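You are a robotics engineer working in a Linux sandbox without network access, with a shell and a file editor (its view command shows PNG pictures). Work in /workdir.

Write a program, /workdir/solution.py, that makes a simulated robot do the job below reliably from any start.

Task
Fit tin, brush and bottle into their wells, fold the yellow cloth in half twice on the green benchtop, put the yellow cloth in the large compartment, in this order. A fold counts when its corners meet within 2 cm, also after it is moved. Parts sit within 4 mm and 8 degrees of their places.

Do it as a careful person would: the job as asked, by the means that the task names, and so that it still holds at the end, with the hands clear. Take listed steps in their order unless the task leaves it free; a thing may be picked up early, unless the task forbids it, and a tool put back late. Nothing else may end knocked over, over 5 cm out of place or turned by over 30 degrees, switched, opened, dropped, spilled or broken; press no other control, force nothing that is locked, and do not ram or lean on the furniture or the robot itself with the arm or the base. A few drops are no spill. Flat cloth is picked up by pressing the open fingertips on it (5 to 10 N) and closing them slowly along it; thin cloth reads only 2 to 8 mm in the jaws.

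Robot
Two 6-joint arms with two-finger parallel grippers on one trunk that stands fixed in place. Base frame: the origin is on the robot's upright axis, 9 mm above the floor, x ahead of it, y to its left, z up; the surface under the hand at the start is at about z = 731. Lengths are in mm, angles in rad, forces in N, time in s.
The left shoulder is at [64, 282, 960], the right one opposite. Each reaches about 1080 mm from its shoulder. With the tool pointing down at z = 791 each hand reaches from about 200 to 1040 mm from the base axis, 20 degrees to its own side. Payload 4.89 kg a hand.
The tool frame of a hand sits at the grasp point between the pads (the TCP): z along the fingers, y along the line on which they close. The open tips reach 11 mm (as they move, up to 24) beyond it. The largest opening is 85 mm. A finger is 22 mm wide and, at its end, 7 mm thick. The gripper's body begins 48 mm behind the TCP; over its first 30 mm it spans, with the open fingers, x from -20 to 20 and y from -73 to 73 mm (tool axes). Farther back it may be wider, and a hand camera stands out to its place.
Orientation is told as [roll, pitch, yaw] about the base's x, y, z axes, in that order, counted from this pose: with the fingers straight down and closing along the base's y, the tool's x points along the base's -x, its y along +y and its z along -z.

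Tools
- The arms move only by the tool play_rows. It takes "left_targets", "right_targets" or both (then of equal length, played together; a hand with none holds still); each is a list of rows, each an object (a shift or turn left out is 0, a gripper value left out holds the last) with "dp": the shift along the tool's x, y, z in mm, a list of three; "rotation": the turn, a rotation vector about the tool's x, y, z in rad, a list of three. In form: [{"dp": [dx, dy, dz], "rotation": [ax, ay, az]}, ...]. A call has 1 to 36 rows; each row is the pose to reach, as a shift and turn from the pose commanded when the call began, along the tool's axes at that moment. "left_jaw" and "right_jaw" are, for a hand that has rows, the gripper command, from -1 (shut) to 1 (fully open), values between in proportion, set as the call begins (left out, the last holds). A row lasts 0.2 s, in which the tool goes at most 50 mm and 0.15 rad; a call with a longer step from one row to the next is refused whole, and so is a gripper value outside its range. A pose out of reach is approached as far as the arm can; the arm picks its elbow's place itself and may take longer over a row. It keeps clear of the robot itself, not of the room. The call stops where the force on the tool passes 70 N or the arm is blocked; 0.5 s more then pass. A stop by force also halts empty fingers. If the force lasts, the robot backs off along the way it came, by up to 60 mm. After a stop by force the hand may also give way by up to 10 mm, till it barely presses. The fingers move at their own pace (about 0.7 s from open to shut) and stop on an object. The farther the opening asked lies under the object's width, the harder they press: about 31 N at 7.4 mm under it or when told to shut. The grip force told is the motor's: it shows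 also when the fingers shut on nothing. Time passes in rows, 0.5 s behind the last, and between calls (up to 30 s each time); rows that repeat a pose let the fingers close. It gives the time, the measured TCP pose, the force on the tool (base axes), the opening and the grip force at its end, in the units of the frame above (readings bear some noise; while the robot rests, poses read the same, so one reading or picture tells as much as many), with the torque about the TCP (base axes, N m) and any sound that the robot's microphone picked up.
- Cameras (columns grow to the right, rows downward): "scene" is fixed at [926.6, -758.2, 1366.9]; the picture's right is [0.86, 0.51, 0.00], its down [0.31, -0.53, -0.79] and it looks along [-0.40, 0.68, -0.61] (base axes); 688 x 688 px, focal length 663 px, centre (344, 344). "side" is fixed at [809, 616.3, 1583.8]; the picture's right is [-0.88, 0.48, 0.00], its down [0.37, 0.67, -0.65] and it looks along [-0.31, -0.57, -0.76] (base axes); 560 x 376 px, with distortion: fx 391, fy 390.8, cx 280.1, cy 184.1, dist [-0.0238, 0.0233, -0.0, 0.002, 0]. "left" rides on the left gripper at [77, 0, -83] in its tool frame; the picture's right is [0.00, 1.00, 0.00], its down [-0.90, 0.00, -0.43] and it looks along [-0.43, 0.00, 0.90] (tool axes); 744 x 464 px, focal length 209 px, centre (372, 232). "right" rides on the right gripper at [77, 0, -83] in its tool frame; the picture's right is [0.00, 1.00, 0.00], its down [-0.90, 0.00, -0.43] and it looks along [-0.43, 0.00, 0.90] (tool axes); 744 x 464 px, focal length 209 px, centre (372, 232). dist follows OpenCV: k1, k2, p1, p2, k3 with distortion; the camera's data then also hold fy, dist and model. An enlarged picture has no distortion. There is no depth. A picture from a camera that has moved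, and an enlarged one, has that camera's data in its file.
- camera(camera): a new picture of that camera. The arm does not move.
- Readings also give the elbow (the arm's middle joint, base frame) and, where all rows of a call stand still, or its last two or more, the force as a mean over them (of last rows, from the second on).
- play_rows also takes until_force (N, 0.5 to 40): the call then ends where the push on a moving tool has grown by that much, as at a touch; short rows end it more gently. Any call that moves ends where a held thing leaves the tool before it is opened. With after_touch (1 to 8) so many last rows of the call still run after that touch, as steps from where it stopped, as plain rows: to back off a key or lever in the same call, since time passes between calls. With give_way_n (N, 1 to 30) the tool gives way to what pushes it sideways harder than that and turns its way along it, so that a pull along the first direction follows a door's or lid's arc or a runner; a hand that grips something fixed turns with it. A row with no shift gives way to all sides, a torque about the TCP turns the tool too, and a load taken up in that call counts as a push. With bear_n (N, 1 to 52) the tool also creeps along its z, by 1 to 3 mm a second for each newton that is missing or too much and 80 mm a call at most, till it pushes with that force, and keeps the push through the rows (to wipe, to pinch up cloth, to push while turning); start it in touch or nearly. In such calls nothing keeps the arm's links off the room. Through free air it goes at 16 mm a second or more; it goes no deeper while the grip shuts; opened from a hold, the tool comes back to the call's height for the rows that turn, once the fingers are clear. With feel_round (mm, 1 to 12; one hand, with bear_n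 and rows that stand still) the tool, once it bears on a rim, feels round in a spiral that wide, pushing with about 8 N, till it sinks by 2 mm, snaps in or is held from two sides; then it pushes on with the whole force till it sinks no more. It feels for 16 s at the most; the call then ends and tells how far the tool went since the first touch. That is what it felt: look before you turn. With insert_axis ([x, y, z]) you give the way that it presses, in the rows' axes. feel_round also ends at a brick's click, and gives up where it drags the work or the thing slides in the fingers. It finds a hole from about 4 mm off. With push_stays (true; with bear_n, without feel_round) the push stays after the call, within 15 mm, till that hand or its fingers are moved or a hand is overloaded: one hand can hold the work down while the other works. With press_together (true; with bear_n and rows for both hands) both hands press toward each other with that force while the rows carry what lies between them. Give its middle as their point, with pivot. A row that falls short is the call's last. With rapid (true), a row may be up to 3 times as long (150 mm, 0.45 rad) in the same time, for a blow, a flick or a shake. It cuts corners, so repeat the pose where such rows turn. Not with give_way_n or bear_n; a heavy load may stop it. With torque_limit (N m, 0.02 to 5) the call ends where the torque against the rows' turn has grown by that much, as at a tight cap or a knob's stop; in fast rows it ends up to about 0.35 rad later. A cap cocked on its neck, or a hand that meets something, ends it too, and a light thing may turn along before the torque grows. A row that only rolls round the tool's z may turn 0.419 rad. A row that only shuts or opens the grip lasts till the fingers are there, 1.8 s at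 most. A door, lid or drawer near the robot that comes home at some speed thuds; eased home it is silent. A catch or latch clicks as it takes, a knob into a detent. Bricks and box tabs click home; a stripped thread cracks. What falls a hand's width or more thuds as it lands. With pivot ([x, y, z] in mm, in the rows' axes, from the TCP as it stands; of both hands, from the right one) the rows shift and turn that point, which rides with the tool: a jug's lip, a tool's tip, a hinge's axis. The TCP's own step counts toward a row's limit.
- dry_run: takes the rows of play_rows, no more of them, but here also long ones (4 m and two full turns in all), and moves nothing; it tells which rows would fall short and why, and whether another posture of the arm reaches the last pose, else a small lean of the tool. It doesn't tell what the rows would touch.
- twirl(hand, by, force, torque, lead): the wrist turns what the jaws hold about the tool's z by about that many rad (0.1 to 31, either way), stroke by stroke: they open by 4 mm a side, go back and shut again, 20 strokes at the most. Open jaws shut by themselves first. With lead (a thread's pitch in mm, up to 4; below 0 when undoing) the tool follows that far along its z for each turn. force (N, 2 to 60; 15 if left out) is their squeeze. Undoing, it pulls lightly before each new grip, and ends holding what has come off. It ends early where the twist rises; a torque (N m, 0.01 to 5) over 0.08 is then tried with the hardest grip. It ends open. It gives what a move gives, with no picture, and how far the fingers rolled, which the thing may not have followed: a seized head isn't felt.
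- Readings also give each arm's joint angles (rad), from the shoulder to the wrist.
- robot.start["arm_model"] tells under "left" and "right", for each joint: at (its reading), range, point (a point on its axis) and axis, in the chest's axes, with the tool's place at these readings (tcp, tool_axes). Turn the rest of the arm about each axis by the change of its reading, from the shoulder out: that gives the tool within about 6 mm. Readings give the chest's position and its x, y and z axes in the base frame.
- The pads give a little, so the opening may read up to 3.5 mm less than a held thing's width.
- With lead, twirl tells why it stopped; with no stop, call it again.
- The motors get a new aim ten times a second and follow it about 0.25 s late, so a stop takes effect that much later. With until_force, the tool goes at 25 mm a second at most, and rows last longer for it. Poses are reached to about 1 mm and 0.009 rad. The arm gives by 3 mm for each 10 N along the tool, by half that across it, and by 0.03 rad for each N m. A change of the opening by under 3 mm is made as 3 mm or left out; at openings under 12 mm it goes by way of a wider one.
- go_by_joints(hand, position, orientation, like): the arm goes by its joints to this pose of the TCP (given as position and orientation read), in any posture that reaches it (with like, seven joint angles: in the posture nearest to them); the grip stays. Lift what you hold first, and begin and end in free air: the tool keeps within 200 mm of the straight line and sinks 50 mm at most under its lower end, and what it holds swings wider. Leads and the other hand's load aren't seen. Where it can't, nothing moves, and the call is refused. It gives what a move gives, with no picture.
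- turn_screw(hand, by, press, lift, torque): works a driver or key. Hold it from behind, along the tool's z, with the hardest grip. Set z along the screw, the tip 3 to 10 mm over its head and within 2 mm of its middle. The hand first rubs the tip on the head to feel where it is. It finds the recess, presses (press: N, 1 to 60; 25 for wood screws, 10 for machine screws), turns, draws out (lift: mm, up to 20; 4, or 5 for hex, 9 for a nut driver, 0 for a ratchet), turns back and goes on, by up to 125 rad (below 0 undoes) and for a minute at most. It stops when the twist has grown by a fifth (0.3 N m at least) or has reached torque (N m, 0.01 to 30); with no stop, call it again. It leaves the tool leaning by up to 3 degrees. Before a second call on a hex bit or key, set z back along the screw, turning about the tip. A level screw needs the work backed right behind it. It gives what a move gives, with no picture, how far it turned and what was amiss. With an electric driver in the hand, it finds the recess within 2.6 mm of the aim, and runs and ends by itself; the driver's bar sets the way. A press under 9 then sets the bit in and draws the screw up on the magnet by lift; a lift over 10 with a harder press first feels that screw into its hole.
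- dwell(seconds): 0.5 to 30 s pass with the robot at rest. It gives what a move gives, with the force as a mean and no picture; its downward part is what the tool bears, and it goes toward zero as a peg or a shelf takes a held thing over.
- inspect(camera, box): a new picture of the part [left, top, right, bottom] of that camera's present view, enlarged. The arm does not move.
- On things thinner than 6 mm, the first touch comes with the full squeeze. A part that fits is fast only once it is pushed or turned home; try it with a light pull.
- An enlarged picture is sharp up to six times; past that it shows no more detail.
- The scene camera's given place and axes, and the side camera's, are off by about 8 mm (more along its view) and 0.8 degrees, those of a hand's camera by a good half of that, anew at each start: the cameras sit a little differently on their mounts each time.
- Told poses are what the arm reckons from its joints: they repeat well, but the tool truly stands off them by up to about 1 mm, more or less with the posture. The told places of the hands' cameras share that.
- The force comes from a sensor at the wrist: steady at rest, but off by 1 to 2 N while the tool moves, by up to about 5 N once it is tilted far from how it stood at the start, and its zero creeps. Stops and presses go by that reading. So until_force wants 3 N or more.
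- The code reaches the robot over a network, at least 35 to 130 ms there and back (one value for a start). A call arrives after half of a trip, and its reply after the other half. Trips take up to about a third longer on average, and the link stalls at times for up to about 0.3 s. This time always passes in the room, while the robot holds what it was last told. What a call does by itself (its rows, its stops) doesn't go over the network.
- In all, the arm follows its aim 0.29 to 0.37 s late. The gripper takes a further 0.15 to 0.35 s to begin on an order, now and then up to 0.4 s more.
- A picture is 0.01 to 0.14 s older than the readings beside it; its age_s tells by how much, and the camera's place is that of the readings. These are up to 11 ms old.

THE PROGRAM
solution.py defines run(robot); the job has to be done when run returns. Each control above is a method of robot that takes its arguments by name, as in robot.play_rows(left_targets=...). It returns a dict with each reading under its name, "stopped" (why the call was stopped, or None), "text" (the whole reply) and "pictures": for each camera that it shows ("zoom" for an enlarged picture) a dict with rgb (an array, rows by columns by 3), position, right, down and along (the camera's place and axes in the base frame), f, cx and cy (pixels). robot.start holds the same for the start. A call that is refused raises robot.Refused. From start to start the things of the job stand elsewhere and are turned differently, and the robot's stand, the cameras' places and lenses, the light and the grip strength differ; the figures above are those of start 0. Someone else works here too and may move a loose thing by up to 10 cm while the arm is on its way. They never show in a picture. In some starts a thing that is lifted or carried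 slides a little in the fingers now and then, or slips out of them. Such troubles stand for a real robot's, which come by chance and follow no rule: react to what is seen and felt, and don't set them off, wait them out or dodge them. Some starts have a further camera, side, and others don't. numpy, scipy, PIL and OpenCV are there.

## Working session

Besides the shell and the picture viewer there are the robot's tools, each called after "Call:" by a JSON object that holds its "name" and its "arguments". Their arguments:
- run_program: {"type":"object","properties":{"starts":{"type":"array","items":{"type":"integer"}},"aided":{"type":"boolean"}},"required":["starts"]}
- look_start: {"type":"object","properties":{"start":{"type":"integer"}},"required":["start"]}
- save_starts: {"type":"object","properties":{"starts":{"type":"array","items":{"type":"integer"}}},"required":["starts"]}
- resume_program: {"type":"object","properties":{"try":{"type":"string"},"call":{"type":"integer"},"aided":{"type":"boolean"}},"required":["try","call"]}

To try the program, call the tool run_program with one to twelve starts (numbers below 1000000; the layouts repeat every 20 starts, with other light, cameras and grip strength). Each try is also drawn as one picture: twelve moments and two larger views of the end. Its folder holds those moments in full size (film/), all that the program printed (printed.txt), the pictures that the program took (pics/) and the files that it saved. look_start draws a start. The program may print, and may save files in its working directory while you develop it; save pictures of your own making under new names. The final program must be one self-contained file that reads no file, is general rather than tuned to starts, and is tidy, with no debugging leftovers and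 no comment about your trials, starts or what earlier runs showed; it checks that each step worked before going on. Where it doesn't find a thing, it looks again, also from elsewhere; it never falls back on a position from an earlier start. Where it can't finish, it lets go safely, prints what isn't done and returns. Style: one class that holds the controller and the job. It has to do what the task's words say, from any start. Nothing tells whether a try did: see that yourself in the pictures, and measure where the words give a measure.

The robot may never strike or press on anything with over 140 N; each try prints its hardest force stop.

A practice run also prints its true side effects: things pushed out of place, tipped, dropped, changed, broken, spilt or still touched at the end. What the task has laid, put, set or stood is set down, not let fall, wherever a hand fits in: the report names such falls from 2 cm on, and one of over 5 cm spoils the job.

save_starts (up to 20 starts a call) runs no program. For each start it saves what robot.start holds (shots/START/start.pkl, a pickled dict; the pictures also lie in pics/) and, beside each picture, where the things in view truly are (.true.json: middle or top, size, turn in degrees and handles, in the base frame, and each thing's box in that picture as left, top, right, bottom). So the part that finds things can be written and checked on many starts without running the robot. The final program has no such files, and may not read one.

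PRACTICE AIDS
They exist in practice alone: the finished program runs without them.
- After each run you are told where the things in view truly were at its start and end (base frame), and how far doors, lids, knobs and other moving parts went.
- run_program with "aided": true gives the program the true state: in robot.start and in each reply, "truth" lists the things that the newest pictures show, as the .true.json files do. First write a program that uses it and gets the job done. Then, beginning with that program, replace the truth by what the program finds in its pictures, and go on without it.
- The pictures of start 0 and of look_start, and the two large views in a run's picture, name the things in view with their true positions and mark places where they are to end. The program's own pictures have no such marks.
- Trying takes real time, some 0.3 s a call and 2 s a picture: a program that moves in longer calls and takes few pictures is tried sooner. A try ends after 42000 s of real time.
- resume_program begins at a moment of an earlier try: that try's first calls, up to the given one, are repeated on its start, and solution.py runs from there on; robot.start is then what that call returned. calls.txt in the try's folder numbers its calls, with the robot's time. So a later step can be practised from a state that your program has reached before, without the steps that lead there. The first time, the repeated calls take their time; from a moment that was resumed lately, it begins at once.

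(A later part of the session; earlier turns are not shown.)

```bash
cd /workdir && cat src/50_spread.py
```

```text
    # ------------------------------------------------------ spreading the cloth

    def choose_stage(self):
        """The place for the spread cloth: on the bench, clear of the box and in reach of both hands."""
        angle, half = wrap(bearing(extent(self.bench)[2]) - np.pi / 2, np.pi), CLOTH_SIDE / 2

        def merit(stage):
            square = placed(rectangle((half, half)), stage)
            on_bench = min(depth_inside(self.bench, corner) for corner in square)
            off_box = -max(depth_inside(square, point) for point in resampled(self.box_outline(), 20))
            reach = min(self.spare_reach(hand, self.tip_pose(placed((ahead, SIDE[hand] * 130), stage), 0, 0, lean))
                        for hand in HANDS for ahead, lean in ((half, (0, 0)), (-half, LAYING_LEAN * heading(angle))))
            reach = min(reach, self.spare_reach("left", self.tip_pose(placed((half - RIDGE_INSET, 0), stage), 0, 0)))
            return 3 * min(on_bench - 30, 0) + min(2 * (off_box - 100), 0.1 * (100 - off_box)) + min(reach, 60)

        places = [vec(*turned((x, y), angle), angle) for x in range(400, 760, 10) for y in range(-200, 300, 20)]
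        self.stage = max(places, key=merit)

    def stage_corners(self):
        return placed(rectangle((CLOTH_SIDE / 2, CLOTH_SIDE / 2)), self.stage)

    def spot_cloth(self, view, area=BENCH_AREA, cell=2.0, share=0.5):
        """The cloth's outline in a view."""
        patches = self.cloth_patches(*self.plan_view(view, *area, self.bench_z + 3, cell), share)
        if not patches:
            return None
        return resampled(ndimage.gaussian_filter1d(resampled(patches[0], 1.0), 1.5, axis=0, mode="wrap"), 2.0)

    def see_cloth(self, expected):
        """The cloth's outline from above, and that view; `expected` holds points around which it should lie."""
        for _ in range(6):
            middle, short, long = extent(expected)
            hand = "left" if self.has_cloth("right") else self.handier(middle)
            period = np.pi if norm(long) > norm(short) + 60 else np.pi / 2
            self.travel(hand, self.vantage(hand, middle, np.clip(norm(short) + 170, 330, 500),
                                           self.easy_yaw(hand, middle, bearing(short), period)), OPEN, rest=2)
            view = self.look(hand)
            expected = outline = self.spot_cloth(view)
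            if outline is None:
                expected = self.search("the cloth", self.spot_cloth)
                continue
            pixels = self.project(view, outline, self.bench_z) / view["centre"]
            if pixels.min() > 0.03 and pixels[:, 0].max() < 1.97 and pixels[:, 1].max() < 1.02:
                view = self.look(hand, outline + 30 * unit(outline - outline.mean(axis=0)), self.bench_z)
                sharper = self.spot_cloth(view, area_around(outline, 25), 1.0, share=0.2)
                return outline if sharper is None else sharper, view
        raise RuntimeError("the cloth could not be seen whole")

    @staticmethod
    def bends(outline, reach):
        """How far the outline turns left at each point, and its outward direction, over `reach` points."""
        ahead, behind = unit(np.roll(outline, -reach, axis=0) - outline), unit(outline - np.roll(outline, reach, axis=0))
        return wrap(bearing(ahead.T) - bearing(behind.T)), unit(turned(ahead + behind, -np.pi / 2))

    def cloth_tips(self, outline):
        """The outline's points that could be corners: index and how much each looks like a true one."""
        fine, middle, wide = (self.bends(outline, reach)[0] for reach in (5, 12, 22))
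        sharpness = fine + middle
        peaks = (sharpness == ndimage.maximum_filter1d(sharpness, 25, mode="wrap")) & (middle > 0.6)
        likeness = -abs(middle - 1.6) - 0.6 * abs(wide - 1.6) - 1.5 * np.maximum(1.3 - fine, 0)
        return [(index, likeness[index]) for index in np.flatnonzero(peaks)]

    def hold_pairs(self, outline):
        """Pairs of outline points to lift the cloth by, those first that look like the ends of one hem."""
        tips, pairs, count = self.cloth_tips(outline), [], len(outline)
        notches = np.maximum(-self.bends(outline, 6)[0] - 0.15, 0) / 6
        for first, first_likeness in tips:
            for second, second_likeness in tips:
                between = np.arange(first, first + (second - first) % count) % count
                length = 2.0 * len(between)
                hem = np.interp(length - CLOTH_SIDE, [-150, -40, -8, 15, 70], [-1.5, -0.6, 0, 0, -1.5])
                hem = max(hem - notches[between].sum(), -2)
                repeated = all(norm(outline[[first, second]] - spot).min() < 60 for spot in self.let_go_at)
                if 140 < norm(outline[first] - outline[second]) < CLOTH_SIDE + 40:
                    pairs.append((first_likeness + second_likeness + hem - 0.7 * repeated, first, second))
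        return [list(pair[1:]) for pair in sorted(pairs, reverse=True)]

    def wall_distance(self, xy):
        """How far a point is from the box's walls and its insert."""
        return min(abs(depth_inside(self.box_outline(), xy)), -depth_inside(self.insert_top(), xy))

    def pinch_pose(self, hand, point, outward, inset, away_from=None):
        """The pose whose jaws close across the cloth's rim at a point, or None if the hand cannot work there."""
        xy, across = point - inset * outward, turned(outward, np.pi / 2)
        yaw = self.easy_yaw(hand, xy, bearing(across))
        if away_from is not None and norm(away_from - xy) < 230 and heading(yaw) @ unit(away_from - xy) < -0.2:
            yaw = self.easy_yaw(hand, xy, yaw + np.pi, 2 * np.pi)
        q = self.reaching(hand, xy, 0, yaw, across=across)
        clear = self.wall_distance(xy) > 45 and depth_inside(self.bench, xy) > 15
        return q if clear and self.spare_reach(hand, q) > 10 and abs(q[3] - yaw) < 0.01 else None

    def approaches(self, grips):
        near = all(norm((self.where(hand) - q)[:3]) < 60 for hand, q in grips.items())
        return {hand: ([] if near else self.way_to(hand, drawn_back(q, 100))) + [drawn_back(q, 35)]
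                for hand, q in grips.items()}

    def press_on(self, grips, gap, force):
        """Sets the fingertips down at these poses and presses them on the cloth."""
        self.withdraw(*(hand for hand in HANDS if hand not in grips))
        self.move(self.approaches(grips), jaws=dict.fromkeys(grips, gap))
        self.move({hand: drawn_back(q, 6) for hand, q in grips.items()}, step=5, until_force=5)
        self.grip(dict.fromkeys(grips, gap), rows=6, bear_n=force)

    def pinch(self, grips, gap, force=7):
        """Presses the open fingertips on the cloth and shuts them. Gives the hands that hold it."""
        self.press_on(grips, gap, force)
        if force > 7:
            self.grip(dict.fromkeys(grips, 20), bear_n=force)
            self.grip(dict.fromkeys(grips, 20), rows=6, bear_n=5)
        if not self.grip(dict.fromkeys(grips, 0), rows=7, bear_n=min(force, 7)):
            self.grip(dict.fromkeys(grips, 0), bear_n=min(force, 7))
        return [hand for hand in grips if self.has_cloth(hand)]

    def has_cloth(self, hand, thinnest=1.0):
        return self.asked[hand] == 0 and thinnest < self.opening(hand) < 30

    def way_off(self, q):
        clear = drawn_back(q, 50)
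        return [clear, at_height(clear, max(clear[2], self.bench_z + 130))]

    def draw_off(self, hands):
        self.move({hand: self.way_off(self.where(hand)) for hand in hands}, step=17)

    def release(self, hands):
        """Opens the jaws a little and draws the fingers off the cloth."""
        self.grip(dict.fromkeys(hands, 24))
        self.draw_off(hands)

    def trail(self, hand, start, end, height):
        """Draws the cloth in one hand from over start down to end, and lets go."""
        yaw = self.where(hand)[3]
        self.move({hand: [self.reaching(hand, self.fingertips(hand)[:2], height, yaw),
                          self.reaching(hand, start, height, yaw), self.reaching(hand, end, 14, yaw)]}, step=25)
        self.release([hand])

    def give_up_hold(self):
        """Lets go after a two-handed hold has failed. Cloth that still hangs from a hand is trailed over the stage."""
        holding = [hand for hand in HANDS if self.has_cloth(hand) and self.fingertips(hand)[2] > 50][:1]
        self.release([hand for hand in HANDS if hand not in holding])
        for hand in holding:
            self.withdraw(OTHER[hand])
            self.trail(hand, placed((0, -SIDE[hand] * 160), self.stage), placed((0, SIDE[hand] * 200), self.stage), 380)

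    def lay_out(self):
        """Lifts the cloth by two corners, draws it taut, and lays it on the stage. Tells whether it was laid."""
        splay = np.pi / 4
        half, start = CLOTH_SIDE / 2, {hand: self.fingertips(hand)[:2] for hand in HANDS}
        swing = wrap(self.stage[2] + np.pi / 2 - bearing(start["left"] - start["right"]))
        yaws = {hand: self.where(hand)[3] + swing for hand in HANDS}

        def holding(hand, width, ahead, height, laid=0.0, last_lean=0.0):
            yaw = yaws[hand] + wrap(self.stage[2] + np.pi / 2 - yaws[hand], np.pi) - SIDE[hand] * laid * splay
            lean = (1 - laid) * vec(0, -SIDE[hand] * splay) + laid * last_lean * heading(-SIDE[hand] * splay)
            return self.reaching(hand, placed((ahead, SIDE[hand] * width / 2), self.stage), height, yaw,
                                 turned(lean, self.stage[2]))

        slack = max(norm(start["left"] - start["right"]) - 10, 150)
        if self.move({hand: [self.reaching(hand, start[hand], 130, self.where(hand)[3]),
                             holding(hand, slack, half + 25, 335)] for hand in HANDS}, step=25, rest=2):
            self.move({hand: holding(hand, CLOTH_SIDE + 50, half + 25, 335) for hand in HANDS}, step=5, until_force=3)
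        taut = norm(self.fingertips("left") - self.fingertips("right"))
        if taut > CLOTH_SIDE + 40 or not all(map(self.has_cloth, HANDS)):
            return False
        stops = ((half + 20, 305, 0), (half - 45, 225, 0.1), (55 - half, 40, 0.9), (25 - half, 15, 1))
        for lean in LAYING_LEAN * vec(1, 0.85, 0.7, 0.45, 0):
            paths = {hand: [holding(hand, taut - 8, *stop, lean) for stop in stops] for hand in HANDS}
            if self.can_move({hand: path + [drawn_back(path[-1], 50)] for hand, path in paths.items()}):
                break
        if not self.move(paths, step=25):
            return False
        self.let_go_at = [self.fingertips(hand)[:2] for hand in HANDS]
        self.release(HANDS)
        return True

    def lift_and_lay(self, points, outwards):
        """Takes the cloth at two points of its rim and lays it out. Tells whether the hands got there."""
        self.withdraw(*HANDS)
        for order in (1, -1):
            leftward = heading(self.stage[2] + np.pi / 2)
            chosen = dict(zip(HANDS, np.argsort(-points @ leftward)[::order]))
            grips = {hand: self.pinch_pose(hand, points[i], outwards[i], 14, points[1 - i]) for hand, i in chosen.items()}
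            if (unit(points[chosen["left"]] - points[chosen["right"]]) @ leftward > -0.35
                    and all(q is not None for q in grips.values()) and self.can_move(self.approaches(grips))):
                break
        else:
            return False
        self.let_go_at = points
        if len(self.pinch(grips, 44)) < 2 or not self.lay_out():
            self.give_up_hold()
        return True

    def loosen(self, outline):
        """One attempt at opening up the crumpled cloth. Gives points around which it lies afterwards."""
        outward, pairs = self.bends(outline, 14)[1], self.hold_pairs(outline)
        for pair in pairs[:1] if norm(outline.mean(axis=0) - self.stage[:2]) > 140 else pairs[:6]:
            if self.lift_and_lay(outline[pair], outward[pair]):
                return self.stage_corners()
        return self.fetch(outline, pairs[0] if pairs else range(0, len(outline), 10))

    def fetch(self, outline, choices):
        """Drags the cloth onto the stage by the chosen point that leads the way."""
        outward, middle = self.bends(outline, 14)[1], outline.mean(axis=0)
        way = unit(self.stage[:2] - middle)
        for index in sorted(choices, key=lambda i: -outline[i] @ way) + list(np.argsort(-outline @ way)[::8]):
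            for hand in sorted(HANDS, key=lambda h: norm(self.arm_base(h) - outline[index])):
                grip = self.pinch_pose(hand, outline[index], outward[index], 14)
                if grip is not None:
                    end = self.stage[:2] + 130 * way
                    if self.pinch({hand: grip}, 44):
                        self.trail(hand, end - 30 * way, end, 25)
                        return outline + 0.6 * (end - outline[index])
                    self.release([hand])
                    return outline
        raise RuntimeError("the cloth lies out of reach")

    def cloth_corners(self, outline, turn=0.0):
        """The corners (near right, far right, far left, near left, on a stage turned by `turn`) of the
        quadrilateral whose sides fit the outline, and how far the outline strays from it at the most."""
        corners = np.float64(cv2.boxPoints(cv2.minAreaRect(contour(outline))))
        corners = corners[np.argsort(wrap(bearing((corners - corners.mean(axis=0)).T) - self.stage[2] - turn))]
        for _ in range(2):
            normals, offsets = [], []
            for start, end in zip(corners, np.roll(corners, -1, axis=0)):
                along, across = turned(outline - start, -bearing(end - start)).T
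                on_side = (abs(along / norm(end - start) - 0.5) < 0.42) & (abs(across) < 45)
                if on_side.sum() < 10:
                    return corners, np.inf
                dx, dy, x, y = cv2.fitLine(contour(outline[on_side]), cv2.DIST_HUBER, 0, 0.01, 0.01)[:, 0]
                normals.append((-dy, dx))
                offsets.append(dx * y - dy * x)
            corners = np.array([np.linalg.lstsq([normals[i - 1], normals[i]], [offsets[i - 1], offsets[i]], rcond=None)[0]
                                for i in range(4)])
        strays = [abs(depth_inside(corners, point)) for point in outline]
        return corners, max(strays + [abs(depth_inside(outline, corner)) for corner in corners])

    def iron(self, strokes):
        """Flattens curled hems. A stroke is a start and a direction: one fingertip pins the cloth at
        the start while the opening jaws push the other along."""
        grips = {}
        for hand, (start, outward) in strokes.items():
            across = turned(outward, np.pi / 2)
            grips[hand] = self.reaching(hand, start, 0, self.easy_yaw(hand, start, bearing(across)), 0.03 * outward, across)
        if len(grips) > 1 and not self.can_move(self.approaches(grips)):
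            for hand in grips:
                self.iron({hand: strokes[hand]})
            return
        self.press_on(grips, 0, force=10)
        for opening in range(10, 71, 10):
            sink = min(tip_length(opening) - tip_length(opening - 10), 0)
            self.move({hand: self.where(hand) + pose(5 * outward, sink) for hand, (_, outward) in strokes.items()},
                      jaws=dict.fromkeys(grips, opening), rest=1, bear_n=10)
        self.move({hand: [self.where(hand) + pose(-2 * outward, 8), self.where(hand) + pose(-12 * outward, 26)]
                   for hand, (_, outward) in strokes.items()}, step=8, jaws=dict.fromkeys(grips, 52), rest=1)
        self.draw_off(grips)

    def on_stage(self, corners):
        return (norm(corners - self.stage_corners()).max() < 85
                and all(self.wall_distance(corner) > 45 and depth_inside(self.bench, corner) > 0 for corner in corners))

    def spread(self, expected):
        """Works the cloth until it lies flat on the stage. Gives its corners, or None if it would not."""
        ironed, leeway = np.full(4, np.inf), 0.0
        for _ in range(16):
            outline = self.see_cloth(expected)[0]
            if self.ground(outline.mean(axis=0)) > 0:
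                return None
            corners, stray = self.cloth_corners(outline)
            square = stray < 60 and abs(norm(corners - np.roll(corners, 1, axis=0)) - CLOTH_SIDE - 4).max() < 16
            bluntness = np.array([-depth_inside(outline, corner) for corner in corners])
            tips = outline[[norm(outline - corner).argmin() for corner in corners]]
            diagonals = unit(corners - corners.mean(axis=0))
            if square and self.on_stage(corners):
                if stray < 12 + leeway and bluntness.max() < (6 if np.isinf(ironed[0]) else 8 + leeway):
                    return corners
                curled = np.flatnonzero((bluntness > 6) & (bluntness < ironed - 3))
                for i in curled:
                    outward = unit(unit(corners[i] - tips[i]) + diagonals[i])
                    self.iron({self.handier(corners[i]): (corners[i] - max(60, 2 * bluntness[i] + 18) * outward, outward)})
                if len(curled):
                    expected, ironed = corners, bluntness
                    continue
                leeway += 2.0
            expected, ironed = self.stage_corners(), np.full(4, np.inf)
            if not (square and self.lift_and_lay(tips[1:3], diagonals[1:3])):
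                expected = self.loosen(outline)
        return None

    def shake_out(self):
        """Lifts the cloth by its top layer, so that it falls open, and trails it across the stage."""
        for _ in range(4):
            outline = self.see_cloth(self.stage_corners())[0]
            middle, corners = outline.mean(axis=0), self.cloth_corners(outline)[0]
            spots = np.vstack([middle + share * (outline[::8] - middle) for share in (0.2, 0.4, 0.6, 0.8)])
            spot = max(spots, key=lambda xy: min(self.wall_distance(xy) - 15, depth_inside(outline, xy), 35)
                       - 0.02 * norm(xy - corners[3]))
            hand = self.handier(spot)
            yaw = self.easy_yaw(hand, spot, self.box[2] + np.pi / 4)
            if self.wall_distance(spot) > 38 and self.pinch({hand: self.reaching(hand, spot, self.ground(spot), yaw)}, 50):
                self.trail(hand, placed((0, -SIDE[hand] * 120), self.stage), placed((0, SIDE[hand] * 180), self.stage), 400)
                return
            self.release([hand])
```

```bash
cd /workdir && cat src/20_camera.py src/30_survey.py
```

```text
    # --------------------------------------------------------------- cameras

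    @staticmethod
    def remounted(view, mount):
        """The view with its camera shifted and turned by `mount`, in the camera's own axes."""
        return dict(view, position=view["position"] + view["axes"] @ mount[:3],
                    axes=view["axes"] @ Rotation.from_rotvec(mount[3:]).as_matrix())

    def calibrated(self, view):
        return self.remounted(dict(view, **view["told"]), self.mount[view["hand"]])

    @staticmethod
    def project(view, xy, z):
        points = np.concatenate([xy, np.broadcast_to(z, xy.shape[:-1])[..., None]], -1)
        seen = (points - view["position"]) @ view["axes"]
        return view["centre"] + view["f"] * seen[..., :2] / np.maximum(seen[..., 2:], 1.0)

    @staticmethod
    def on_plane(view, pixels, z):
        rays = (pixels - view["centre"]) / view["f"] @ view["axes"][:, :2].T + view["axes"][:, 2]
        drop = np.asarray(z - view["position"][2])[..., None]
        return view["position"][:2] + rays[..., :2] * drop / rays[..., 2:]

    @staticmethod
    def balanced(rgb):
        """The picture scaled so that the bench, its greenest large area, reads (1, 1, 1)."""
        image = cv2.GaussianBlur(np.float32(rgb), (0, 0), 0.7) + 6
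        colours = cv2.resize(image, None, fx=0.2, fy=0.2, interpolation=cv2.INTER_AREA).reshape(-1, 3)
        colours = colours[colours[:, 1] > 0.45 * np.percentile(colours[:, 1], 85)]
        tint = np.log(colours[:, ::2] / colours[:, 1:2])
        bench = tint[:, 0] <= np.percentile(tint[:, 0], 15)
        for _ in range(3):
            distance = norm(tint - np.median(tint[bench], axis=0))
            bench = distance <= max(0.05, np.percentile(distance, 2))
        return image / np.median(colours[bench], axis=0)

    def look(self, hand, area=None, z=None):
        """A picture from a hand's camera, enlarged to the points `area` at height z if given."""
        if area is None:
            picture = self.robot.camera(camera=hand)["pictures"][hand]
        else:
            whole, here = self.robot.start["pictures"][hand], self.where(hand)
            size = vec(*whole["rgb"].shape[1::-1])
            axes = tool_axes(here)
            camera = dict(position=here[:3] + axes @ vec(77, 0, -83), f=whole["f"], centre=size / 2,
                          axes=axes @ np.array([[0, -0.902, -0.432], [1, 0, 0], [0, -0.432, 0.902]]))
            pixels = self.project(self.remounted(camera, self.mount[hand]), area, z)
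            low = np.clip(pixels.min(axis=0) - 3, 0, size - 40)
            high = np.clip(pixels.max(axis=0) + 3, low + 40, size)
            picture = self.robot.inspect(camera=hand, box=[int(v) for v in (*low, *high)])["pictures"]["zoom"]
        told = dict(position=vec(*picture["position"]),
                    axes=np.array([picture["right"], picture["down"], picture["along"]], float).T)
        return self.calibrated(dict(hand=hand, told=told, f=picture["f"], image=self.balanced(picture["rgb"]),
                                    centre=vec(picture["cx"], picture["cy"]) - 0.5))

    def vantage(self, hand, xy, height, yaw=None, spare=25.0):
        """A pose whose camera looks at xy from `height` over the bench, or from as near as it gets."""
        yaw = self.arm_bearing(hand, xy) if yaw is None else yaw
        ahead, homeward = heading(yaw), unit(self.arm_base(hand) + vec(450, 0) - xy)
        for shortfall in np.arange(0, 900, 10):
            eye = xy + shortfall * homeward
            q = pose(eye, self.bench_z + height, yaw, ahead * 0.9 * np.arctan2((xy - eye) @ ahead, height))
            q[:3] -= tool_axes(q) @ vec(77, 0, -83)
            if self.spare_reach(hand, q) > spare:
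                break
        return q

    def plan_view(self, view, middle, half, z, cell):
        """The picture laid onto a level plane: its colours, and the point that each cell stands for."""
        xs, ys = (np.arange(m - h, m + h + cell / 2, cell) for m, h in zip(middle, np.broadcast_to(half, 2)))
        points = np.dstack(np.meshgrid(xs, ys, indexing="ij"))
        pixels = np.float32(self.project(view, points, z))
        blur = 0.4 * cell * view["f"] / norm(view["position"] - [*middle, z])
        image = cv2.GaussianBlur(view["image"], (0, 0), blur) if blur > 0.6 else view["image"]
        colours = cv2.remap(image, pixels[..., 0], pixels[..., 1], cv2.INTER_LINEAR, borderValue=(0.01,) * 3)
        return colours, points

    @staticmethod
    def region(polygon, points):
        """The mask of a plan view's cells that lie within a polygon."""
        cells = (polygon - points[0, 0]) / (points[1, 1] - points[0, 0])
        return cv2.fillPoly(np.zeros(points.shape[:2], np.uint8), [np.int32(np.round(cells[:, ::-1]))], 1) > 0

    @staticmethod
    def tints(colours):
        """Masks for the bench's green and for the colours of the things on it."""
        red, green, blue = np.moveaxis(np.log(colours), -1, 0)
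        a, b = red - green, blue - green
        hue = np.degrees(np.arctan2(b - 0.12, a - 0.16))
        lit = colours.max(axis=-1) > 0.25
        warm = lit & (a - b > 0.2) & (a > 0.1)
        return dict(bench=(abs(a) < 0.075) & (abs(b) < 0.12) & (green > -0.9), warm=warm,
                    red=warm & (a > 0.45) & (hue > np.where(a > 0.62, -48, -36)), blue=lit & (b - a > 0.33),
                    pale=~warm & (a > 0.08) & (green > -0.3), dark=colours.max(axis=-1) < 0.62,
                    redness=a, yellowness=-b)

    @staticmethod
    def blobs(mask, points, least):
        """The outlines of a mask's patches of at least `least` square mm, largest first."""
        contours = cv2.findContours(np.uint8(mask), cv2.RETR_EXTERNAL, cv2.CHAIN_APPROX_NONE)[0]
        outlines = [np.float32(points[c[:, 0, 1], c[:, 0, 0]]) for c in contours]
        return sorted((o for o in outlines if cv2.contourArea(o) >= least), key=cv2.contourArea, reverse=True)

    @staticmethod
    def outline(half, middle=(0.0, 0.0), inward=False):
        """Points and normals [x, y, nx, ny] along a circle, or a rectangle if the halves differ."""
        if half[0] == half[1]:
            normals = np.array([heading(a) for a in np.linspace(0, 2 * np.pi, 40, endpoint=False)])
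            points = normals * half[0]
        else:
            corners = rectangle(half)
            sides = np.roll(corners, -1, axis=0) - corners
            shares = np.linspace(0.2, 0.8, 14) if min(half) < 30 else np.linspace(0.05, 0.95, 24)
            points = (corners[:, None] + sides[:, None] * shares[:, None]).reshape(-1, 2)
            normals = np.repeat(unit(turned(sides, -np.pi / 2)), len(shares), axis=0)
        return np.hstack([points + middle, -normals if inward else normals])

    def find_edges(self, view, image, outline, place, z, span):
        """The pixels where `image` falls most steeply along the normals of a placed outline."""
        points, normals = placed(outline[:, :2], place), turned(outline[:, 2:], place[2])
        steps = np.linspace(-span, span, 61)
        pixels = self.project(view, points[:, None] + steps[:, None] * normals[:, None], np.reshape(z, (-1, 1)))
        profile = ndimage.map_coordinates(image, [pixels[..., 1], pixels[..., 0]], order=1, mode="nearest")
        fall = -ndimage.gaussian_filter1d(profile, 2.0, axis=1, order=1, mode="nearest")
        near_peak = abs(np.arange(len(steps)) - fall.argmax(axis=1)[:, None]) <= 9
        weight = np.maximum(fall - 0.6 * fall.max(axis=1, keepdims=True), 0) * near_peak + 1e-9
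        offsets = weight @ steps / weight.sum(axis=1)
        return self.project(view, points + offsets[:, None] * normals, z)

    def edge_errors(self, view, edges, outline, place, z):
        gaps = self.on_plane(view, edges, z) - placed(outline[:, :2], place)
        return (gaps * turned(outline[:, 2:], place[2])).sum(axis=1)

    def fit_outline(self, view, image, outline, place, z, spans):
        """Fits a level outline to a picture's edges. Gives its place, the height that its size
        speaks for, the edges, and the share of them that lie on it."""
        guess = vec(*place, z)
        for span in spans:
            edges = self.find_edges(view, image, outline, guess[:3], guess[3], span)
            start = guess

            def errors(x):
                return np.append(self.edge_errors(view, edges, outline, x[:3], x[3]), 0.01 * (x - start))

            guess = least_squares(errors, start, loss="cauchy", f_scale=span / 6, x_scale=[1, 1, 0.02, 3]).x
        return guess[:3], guess[3], edges, np.mean(abs(errors(guess)[:-4]) < 0.6)

    # ---------------------------------------------------- bench and box

    def survey(self):
        """Finds the bench, its height and the box, and calibrates both hand cameras on the box."""
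        lookouts = {hand: pose((500, SIDE[hand] * 260), self.bench_z + 330, 0.0, (0.15, 0)) for hand in HANDS}
        self.move(lookouts, jaws={hand: OPEN for hand in HANDS}, rest=1)
        views = [self.look(hand) for hand in HANDS]
        self.map_bench(views)
        self.feel_bench(views)
        self.map_bench(views)
        self.box = self.search("the box", self.spot_box, views, "right")
        self.travel("right", self.vantage("right", self.box[:2], 330), OPEN, rest=1)
        self.box = self.search("the box", self.spot_box, [self.look("right")], "right")
        for hand in ("right", "left"):
            if not any(self.calibrate(hand) for _ in range(3)):
                raise RuntimeError(f"the {hand} camera could not be calibrated")
        self.map_bench([self.calibrated(view) for view in views])
        self.take_stock()

    def bare_bench(self, views):
        plans = [self.plan_view(view, (750, 0), (550, 1000), self.bench_z, 4.0) for view in views]
        bare = np.any([self.tints(colours)["bench"] for colours, _ in plans], axis=0)
        return ndimage.binary_opening(bare, iterations=2), plans[0][1]

    def map_bench(self, views):
        patches = self.blobs(*self.bare_bench(views), least=150000)
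        if not patches:
            raise RuntimeError("the green benchtop was not found")
        self.bench = cv2.convexHull(patches[0])[:, 0]

    def feel_bench(self, views):
        """Finds the bench's height by touching it in its widest bare area."""
        bare, points = self.bare_bench(views)
        room = ndimage.distance_transform_edt(bare) * (norm(points - self.arm_base("right")) < 820)
        spot = points[np.unravel_index(room.argmax(), room.shape)]
        self.travel("right", pose(spot, self.bench_z + 100, self.arm_bearing("right", spot)), opening=0)
        if not self.touch_down("right", self.bench_z - 20, step=5):
            raise RuntimeError("the benchtop was not felt")
        self.bench_z = self.where("right")[2] - tip_length(self.opening("right"))
        self.rise("right", 130)

    def search(self, name, spot, views=(), first="left"):
        """What `spot` finds in the given views or, failing that, in new ones from all over the bench."""
        for view in views:
            found = spot(view)
            if found is not None:
                return found
        for x, y, yaw in ((400, 250, 0), (650, 200, 0), (480, 480, 0), (700, 0, 1.2), (700, 400, -1.2)):
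            for hand in (first, OTHER[first]):
                self.travel(hand, self.vantage(hand, vec(x, SIDE[hand] * y), 400, yaw), OPEN, rest=1)
                found = spot(self.look(hand))
                if found is not None:
                    return found
        raise RuntimeError(f"{name} was not found")

    def spot_box(self, view):
        """The rough place of the insert: a pale warm rectangle with the dark compartment beside it."""
        z = self.bench_z + INSERT_HEIGHT
        colours, points = self.plan_view(view, *BENCH_AREA, z, 2.0)
        tints = self.tints(colours)
        for patch in self.blobs(tints["warm"] & ~tints["dark"], points, least=7000):
            middle, short, long = extent(patch)
            if not (62 < norm(short) < 105 and 175 < norm(long) < 240):
                continue
            for angle in (bearing(short), bearing(-short)):
                place = vec(*middle, angle)
                floor = self.plan_view(view, placed((-120, 0), place), 40, z, 4.0)[0]
                if self.tints(floor)["dark"].mean() > 0.6 and not self.tints(floor)["bench"].mean() > 0.2:
                    return place
        return None

    def insert_outline(self):
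        wells = [self.outline(part["well_half"], (0, part["well"]), inward=True)
                 for name, part in PARTS.items() if name not in self.seated]
        return np.vstack([self.outline(INSERT_HALF)] + wells)

    def look_at_insert(self, hand):
        return self.look(hand, self.insert_top(25), self.bench_z + INSERT_HEIGHT)

    def fit_insert(self, view, rough):
        image, z = view["image"][..., 0], self.bench_z + INSERT_HEIGHT
        starts = [self.fit_outline(view, image, self.outline(INSERT_HALF), rough, z, (14, 6))[:2],
                  self.fit_outline(view, image, self.insert_outline(), rough, z, (7,))[:2]]
        return max((self.fit_outline(view, image, self.insert_outline(), *start, (3, 2)) for start in starts),
                   key=lambda fit: fit[3])

    def calibrate(self, hand):
        """Finds how the camera sits on the hand from views of the insert with the wrist turned."""
        views = []
        for twist, height in ((-1.5, 290), (0.0, 330), (1.5, 290), (0.0, 190)):
            yaw = self.arm_bearing(hand, self.box) + twist
            near = hand == "right"
            self.travel(hand, self.vantage(hand, self.box[:2], height + (0 if near else 70), yaw,
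                                           spare=25 if near else 70), OPEN, rest=2)
            views.append(self.look_at_insert(hand))
        z, outline = self.bench_z + INSERT_HEIGHT, self.insert_outline()
        start = guess = np.append(np.zeros(6), self.box)
        box_trust = vec(0.01, 0.01, 1.0) if hand == "right" else vec(3.0, 3.0, 300.0)
        trust = np.concatenate([[0.6] * 3, [300.0] * 3, box_trust])
        for _ in range(2):
            edges = [self.fit_insert(self.calibrated(view), guess[6:])[2] for view in views]

            def errors(x):
                return np.concatenate([self.edge_errors(self.remounted(dict(view, **view["told"]), x[:6]),
                                                        found, outline, x[6:], z)
                                       for view, found in zip(views, edges)])

            def weighed(x):
                misses = errors(x)
                return np.append(misses / np.sqrt(np.hypot(1, misses / 0.4)), trust * (x - start) * 0.3)

            guess = least_squares(weighed, guess, x_scale=[1, 1, 1, 0.005, 0.005, 0.005, 1, 1, 0.01]).x
            self.mount[hand] = guess[:6]
        if np.median(abs(errors(guess)).reshape(len(views), -1), axis=1).max() > 0.8:
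            self.mount[hand] = np.zeros(6)
            self.box = self.search("the box", self.spot_box, [self.look(hand)], "right")
            return False
        if hand == "right":
            self.box = guess[6:]
        return True

    def measure_box(self):
        """Measures the box afresh from above its insert."""
        for _ in range(4):
            yaw = self.easy_yaw("right", self.box, self.box[2])
            self.travel("right", self.vantage("right", self.box[:2], 240, yaw), OPEN, rest=2)
            view = self.look_at_insert("right")
            place, z, _, share = self.fit_insert(view, self.box)
            if share > 0.5 and abs(z - self.bench_z - INSERT_HEIGHT) < 4:
                self.box = place
                return
            self.box = self.search("the box", self.spot_box, [self.look("right")], "right")
        raise RuntimeError("the box could not be measured")
```

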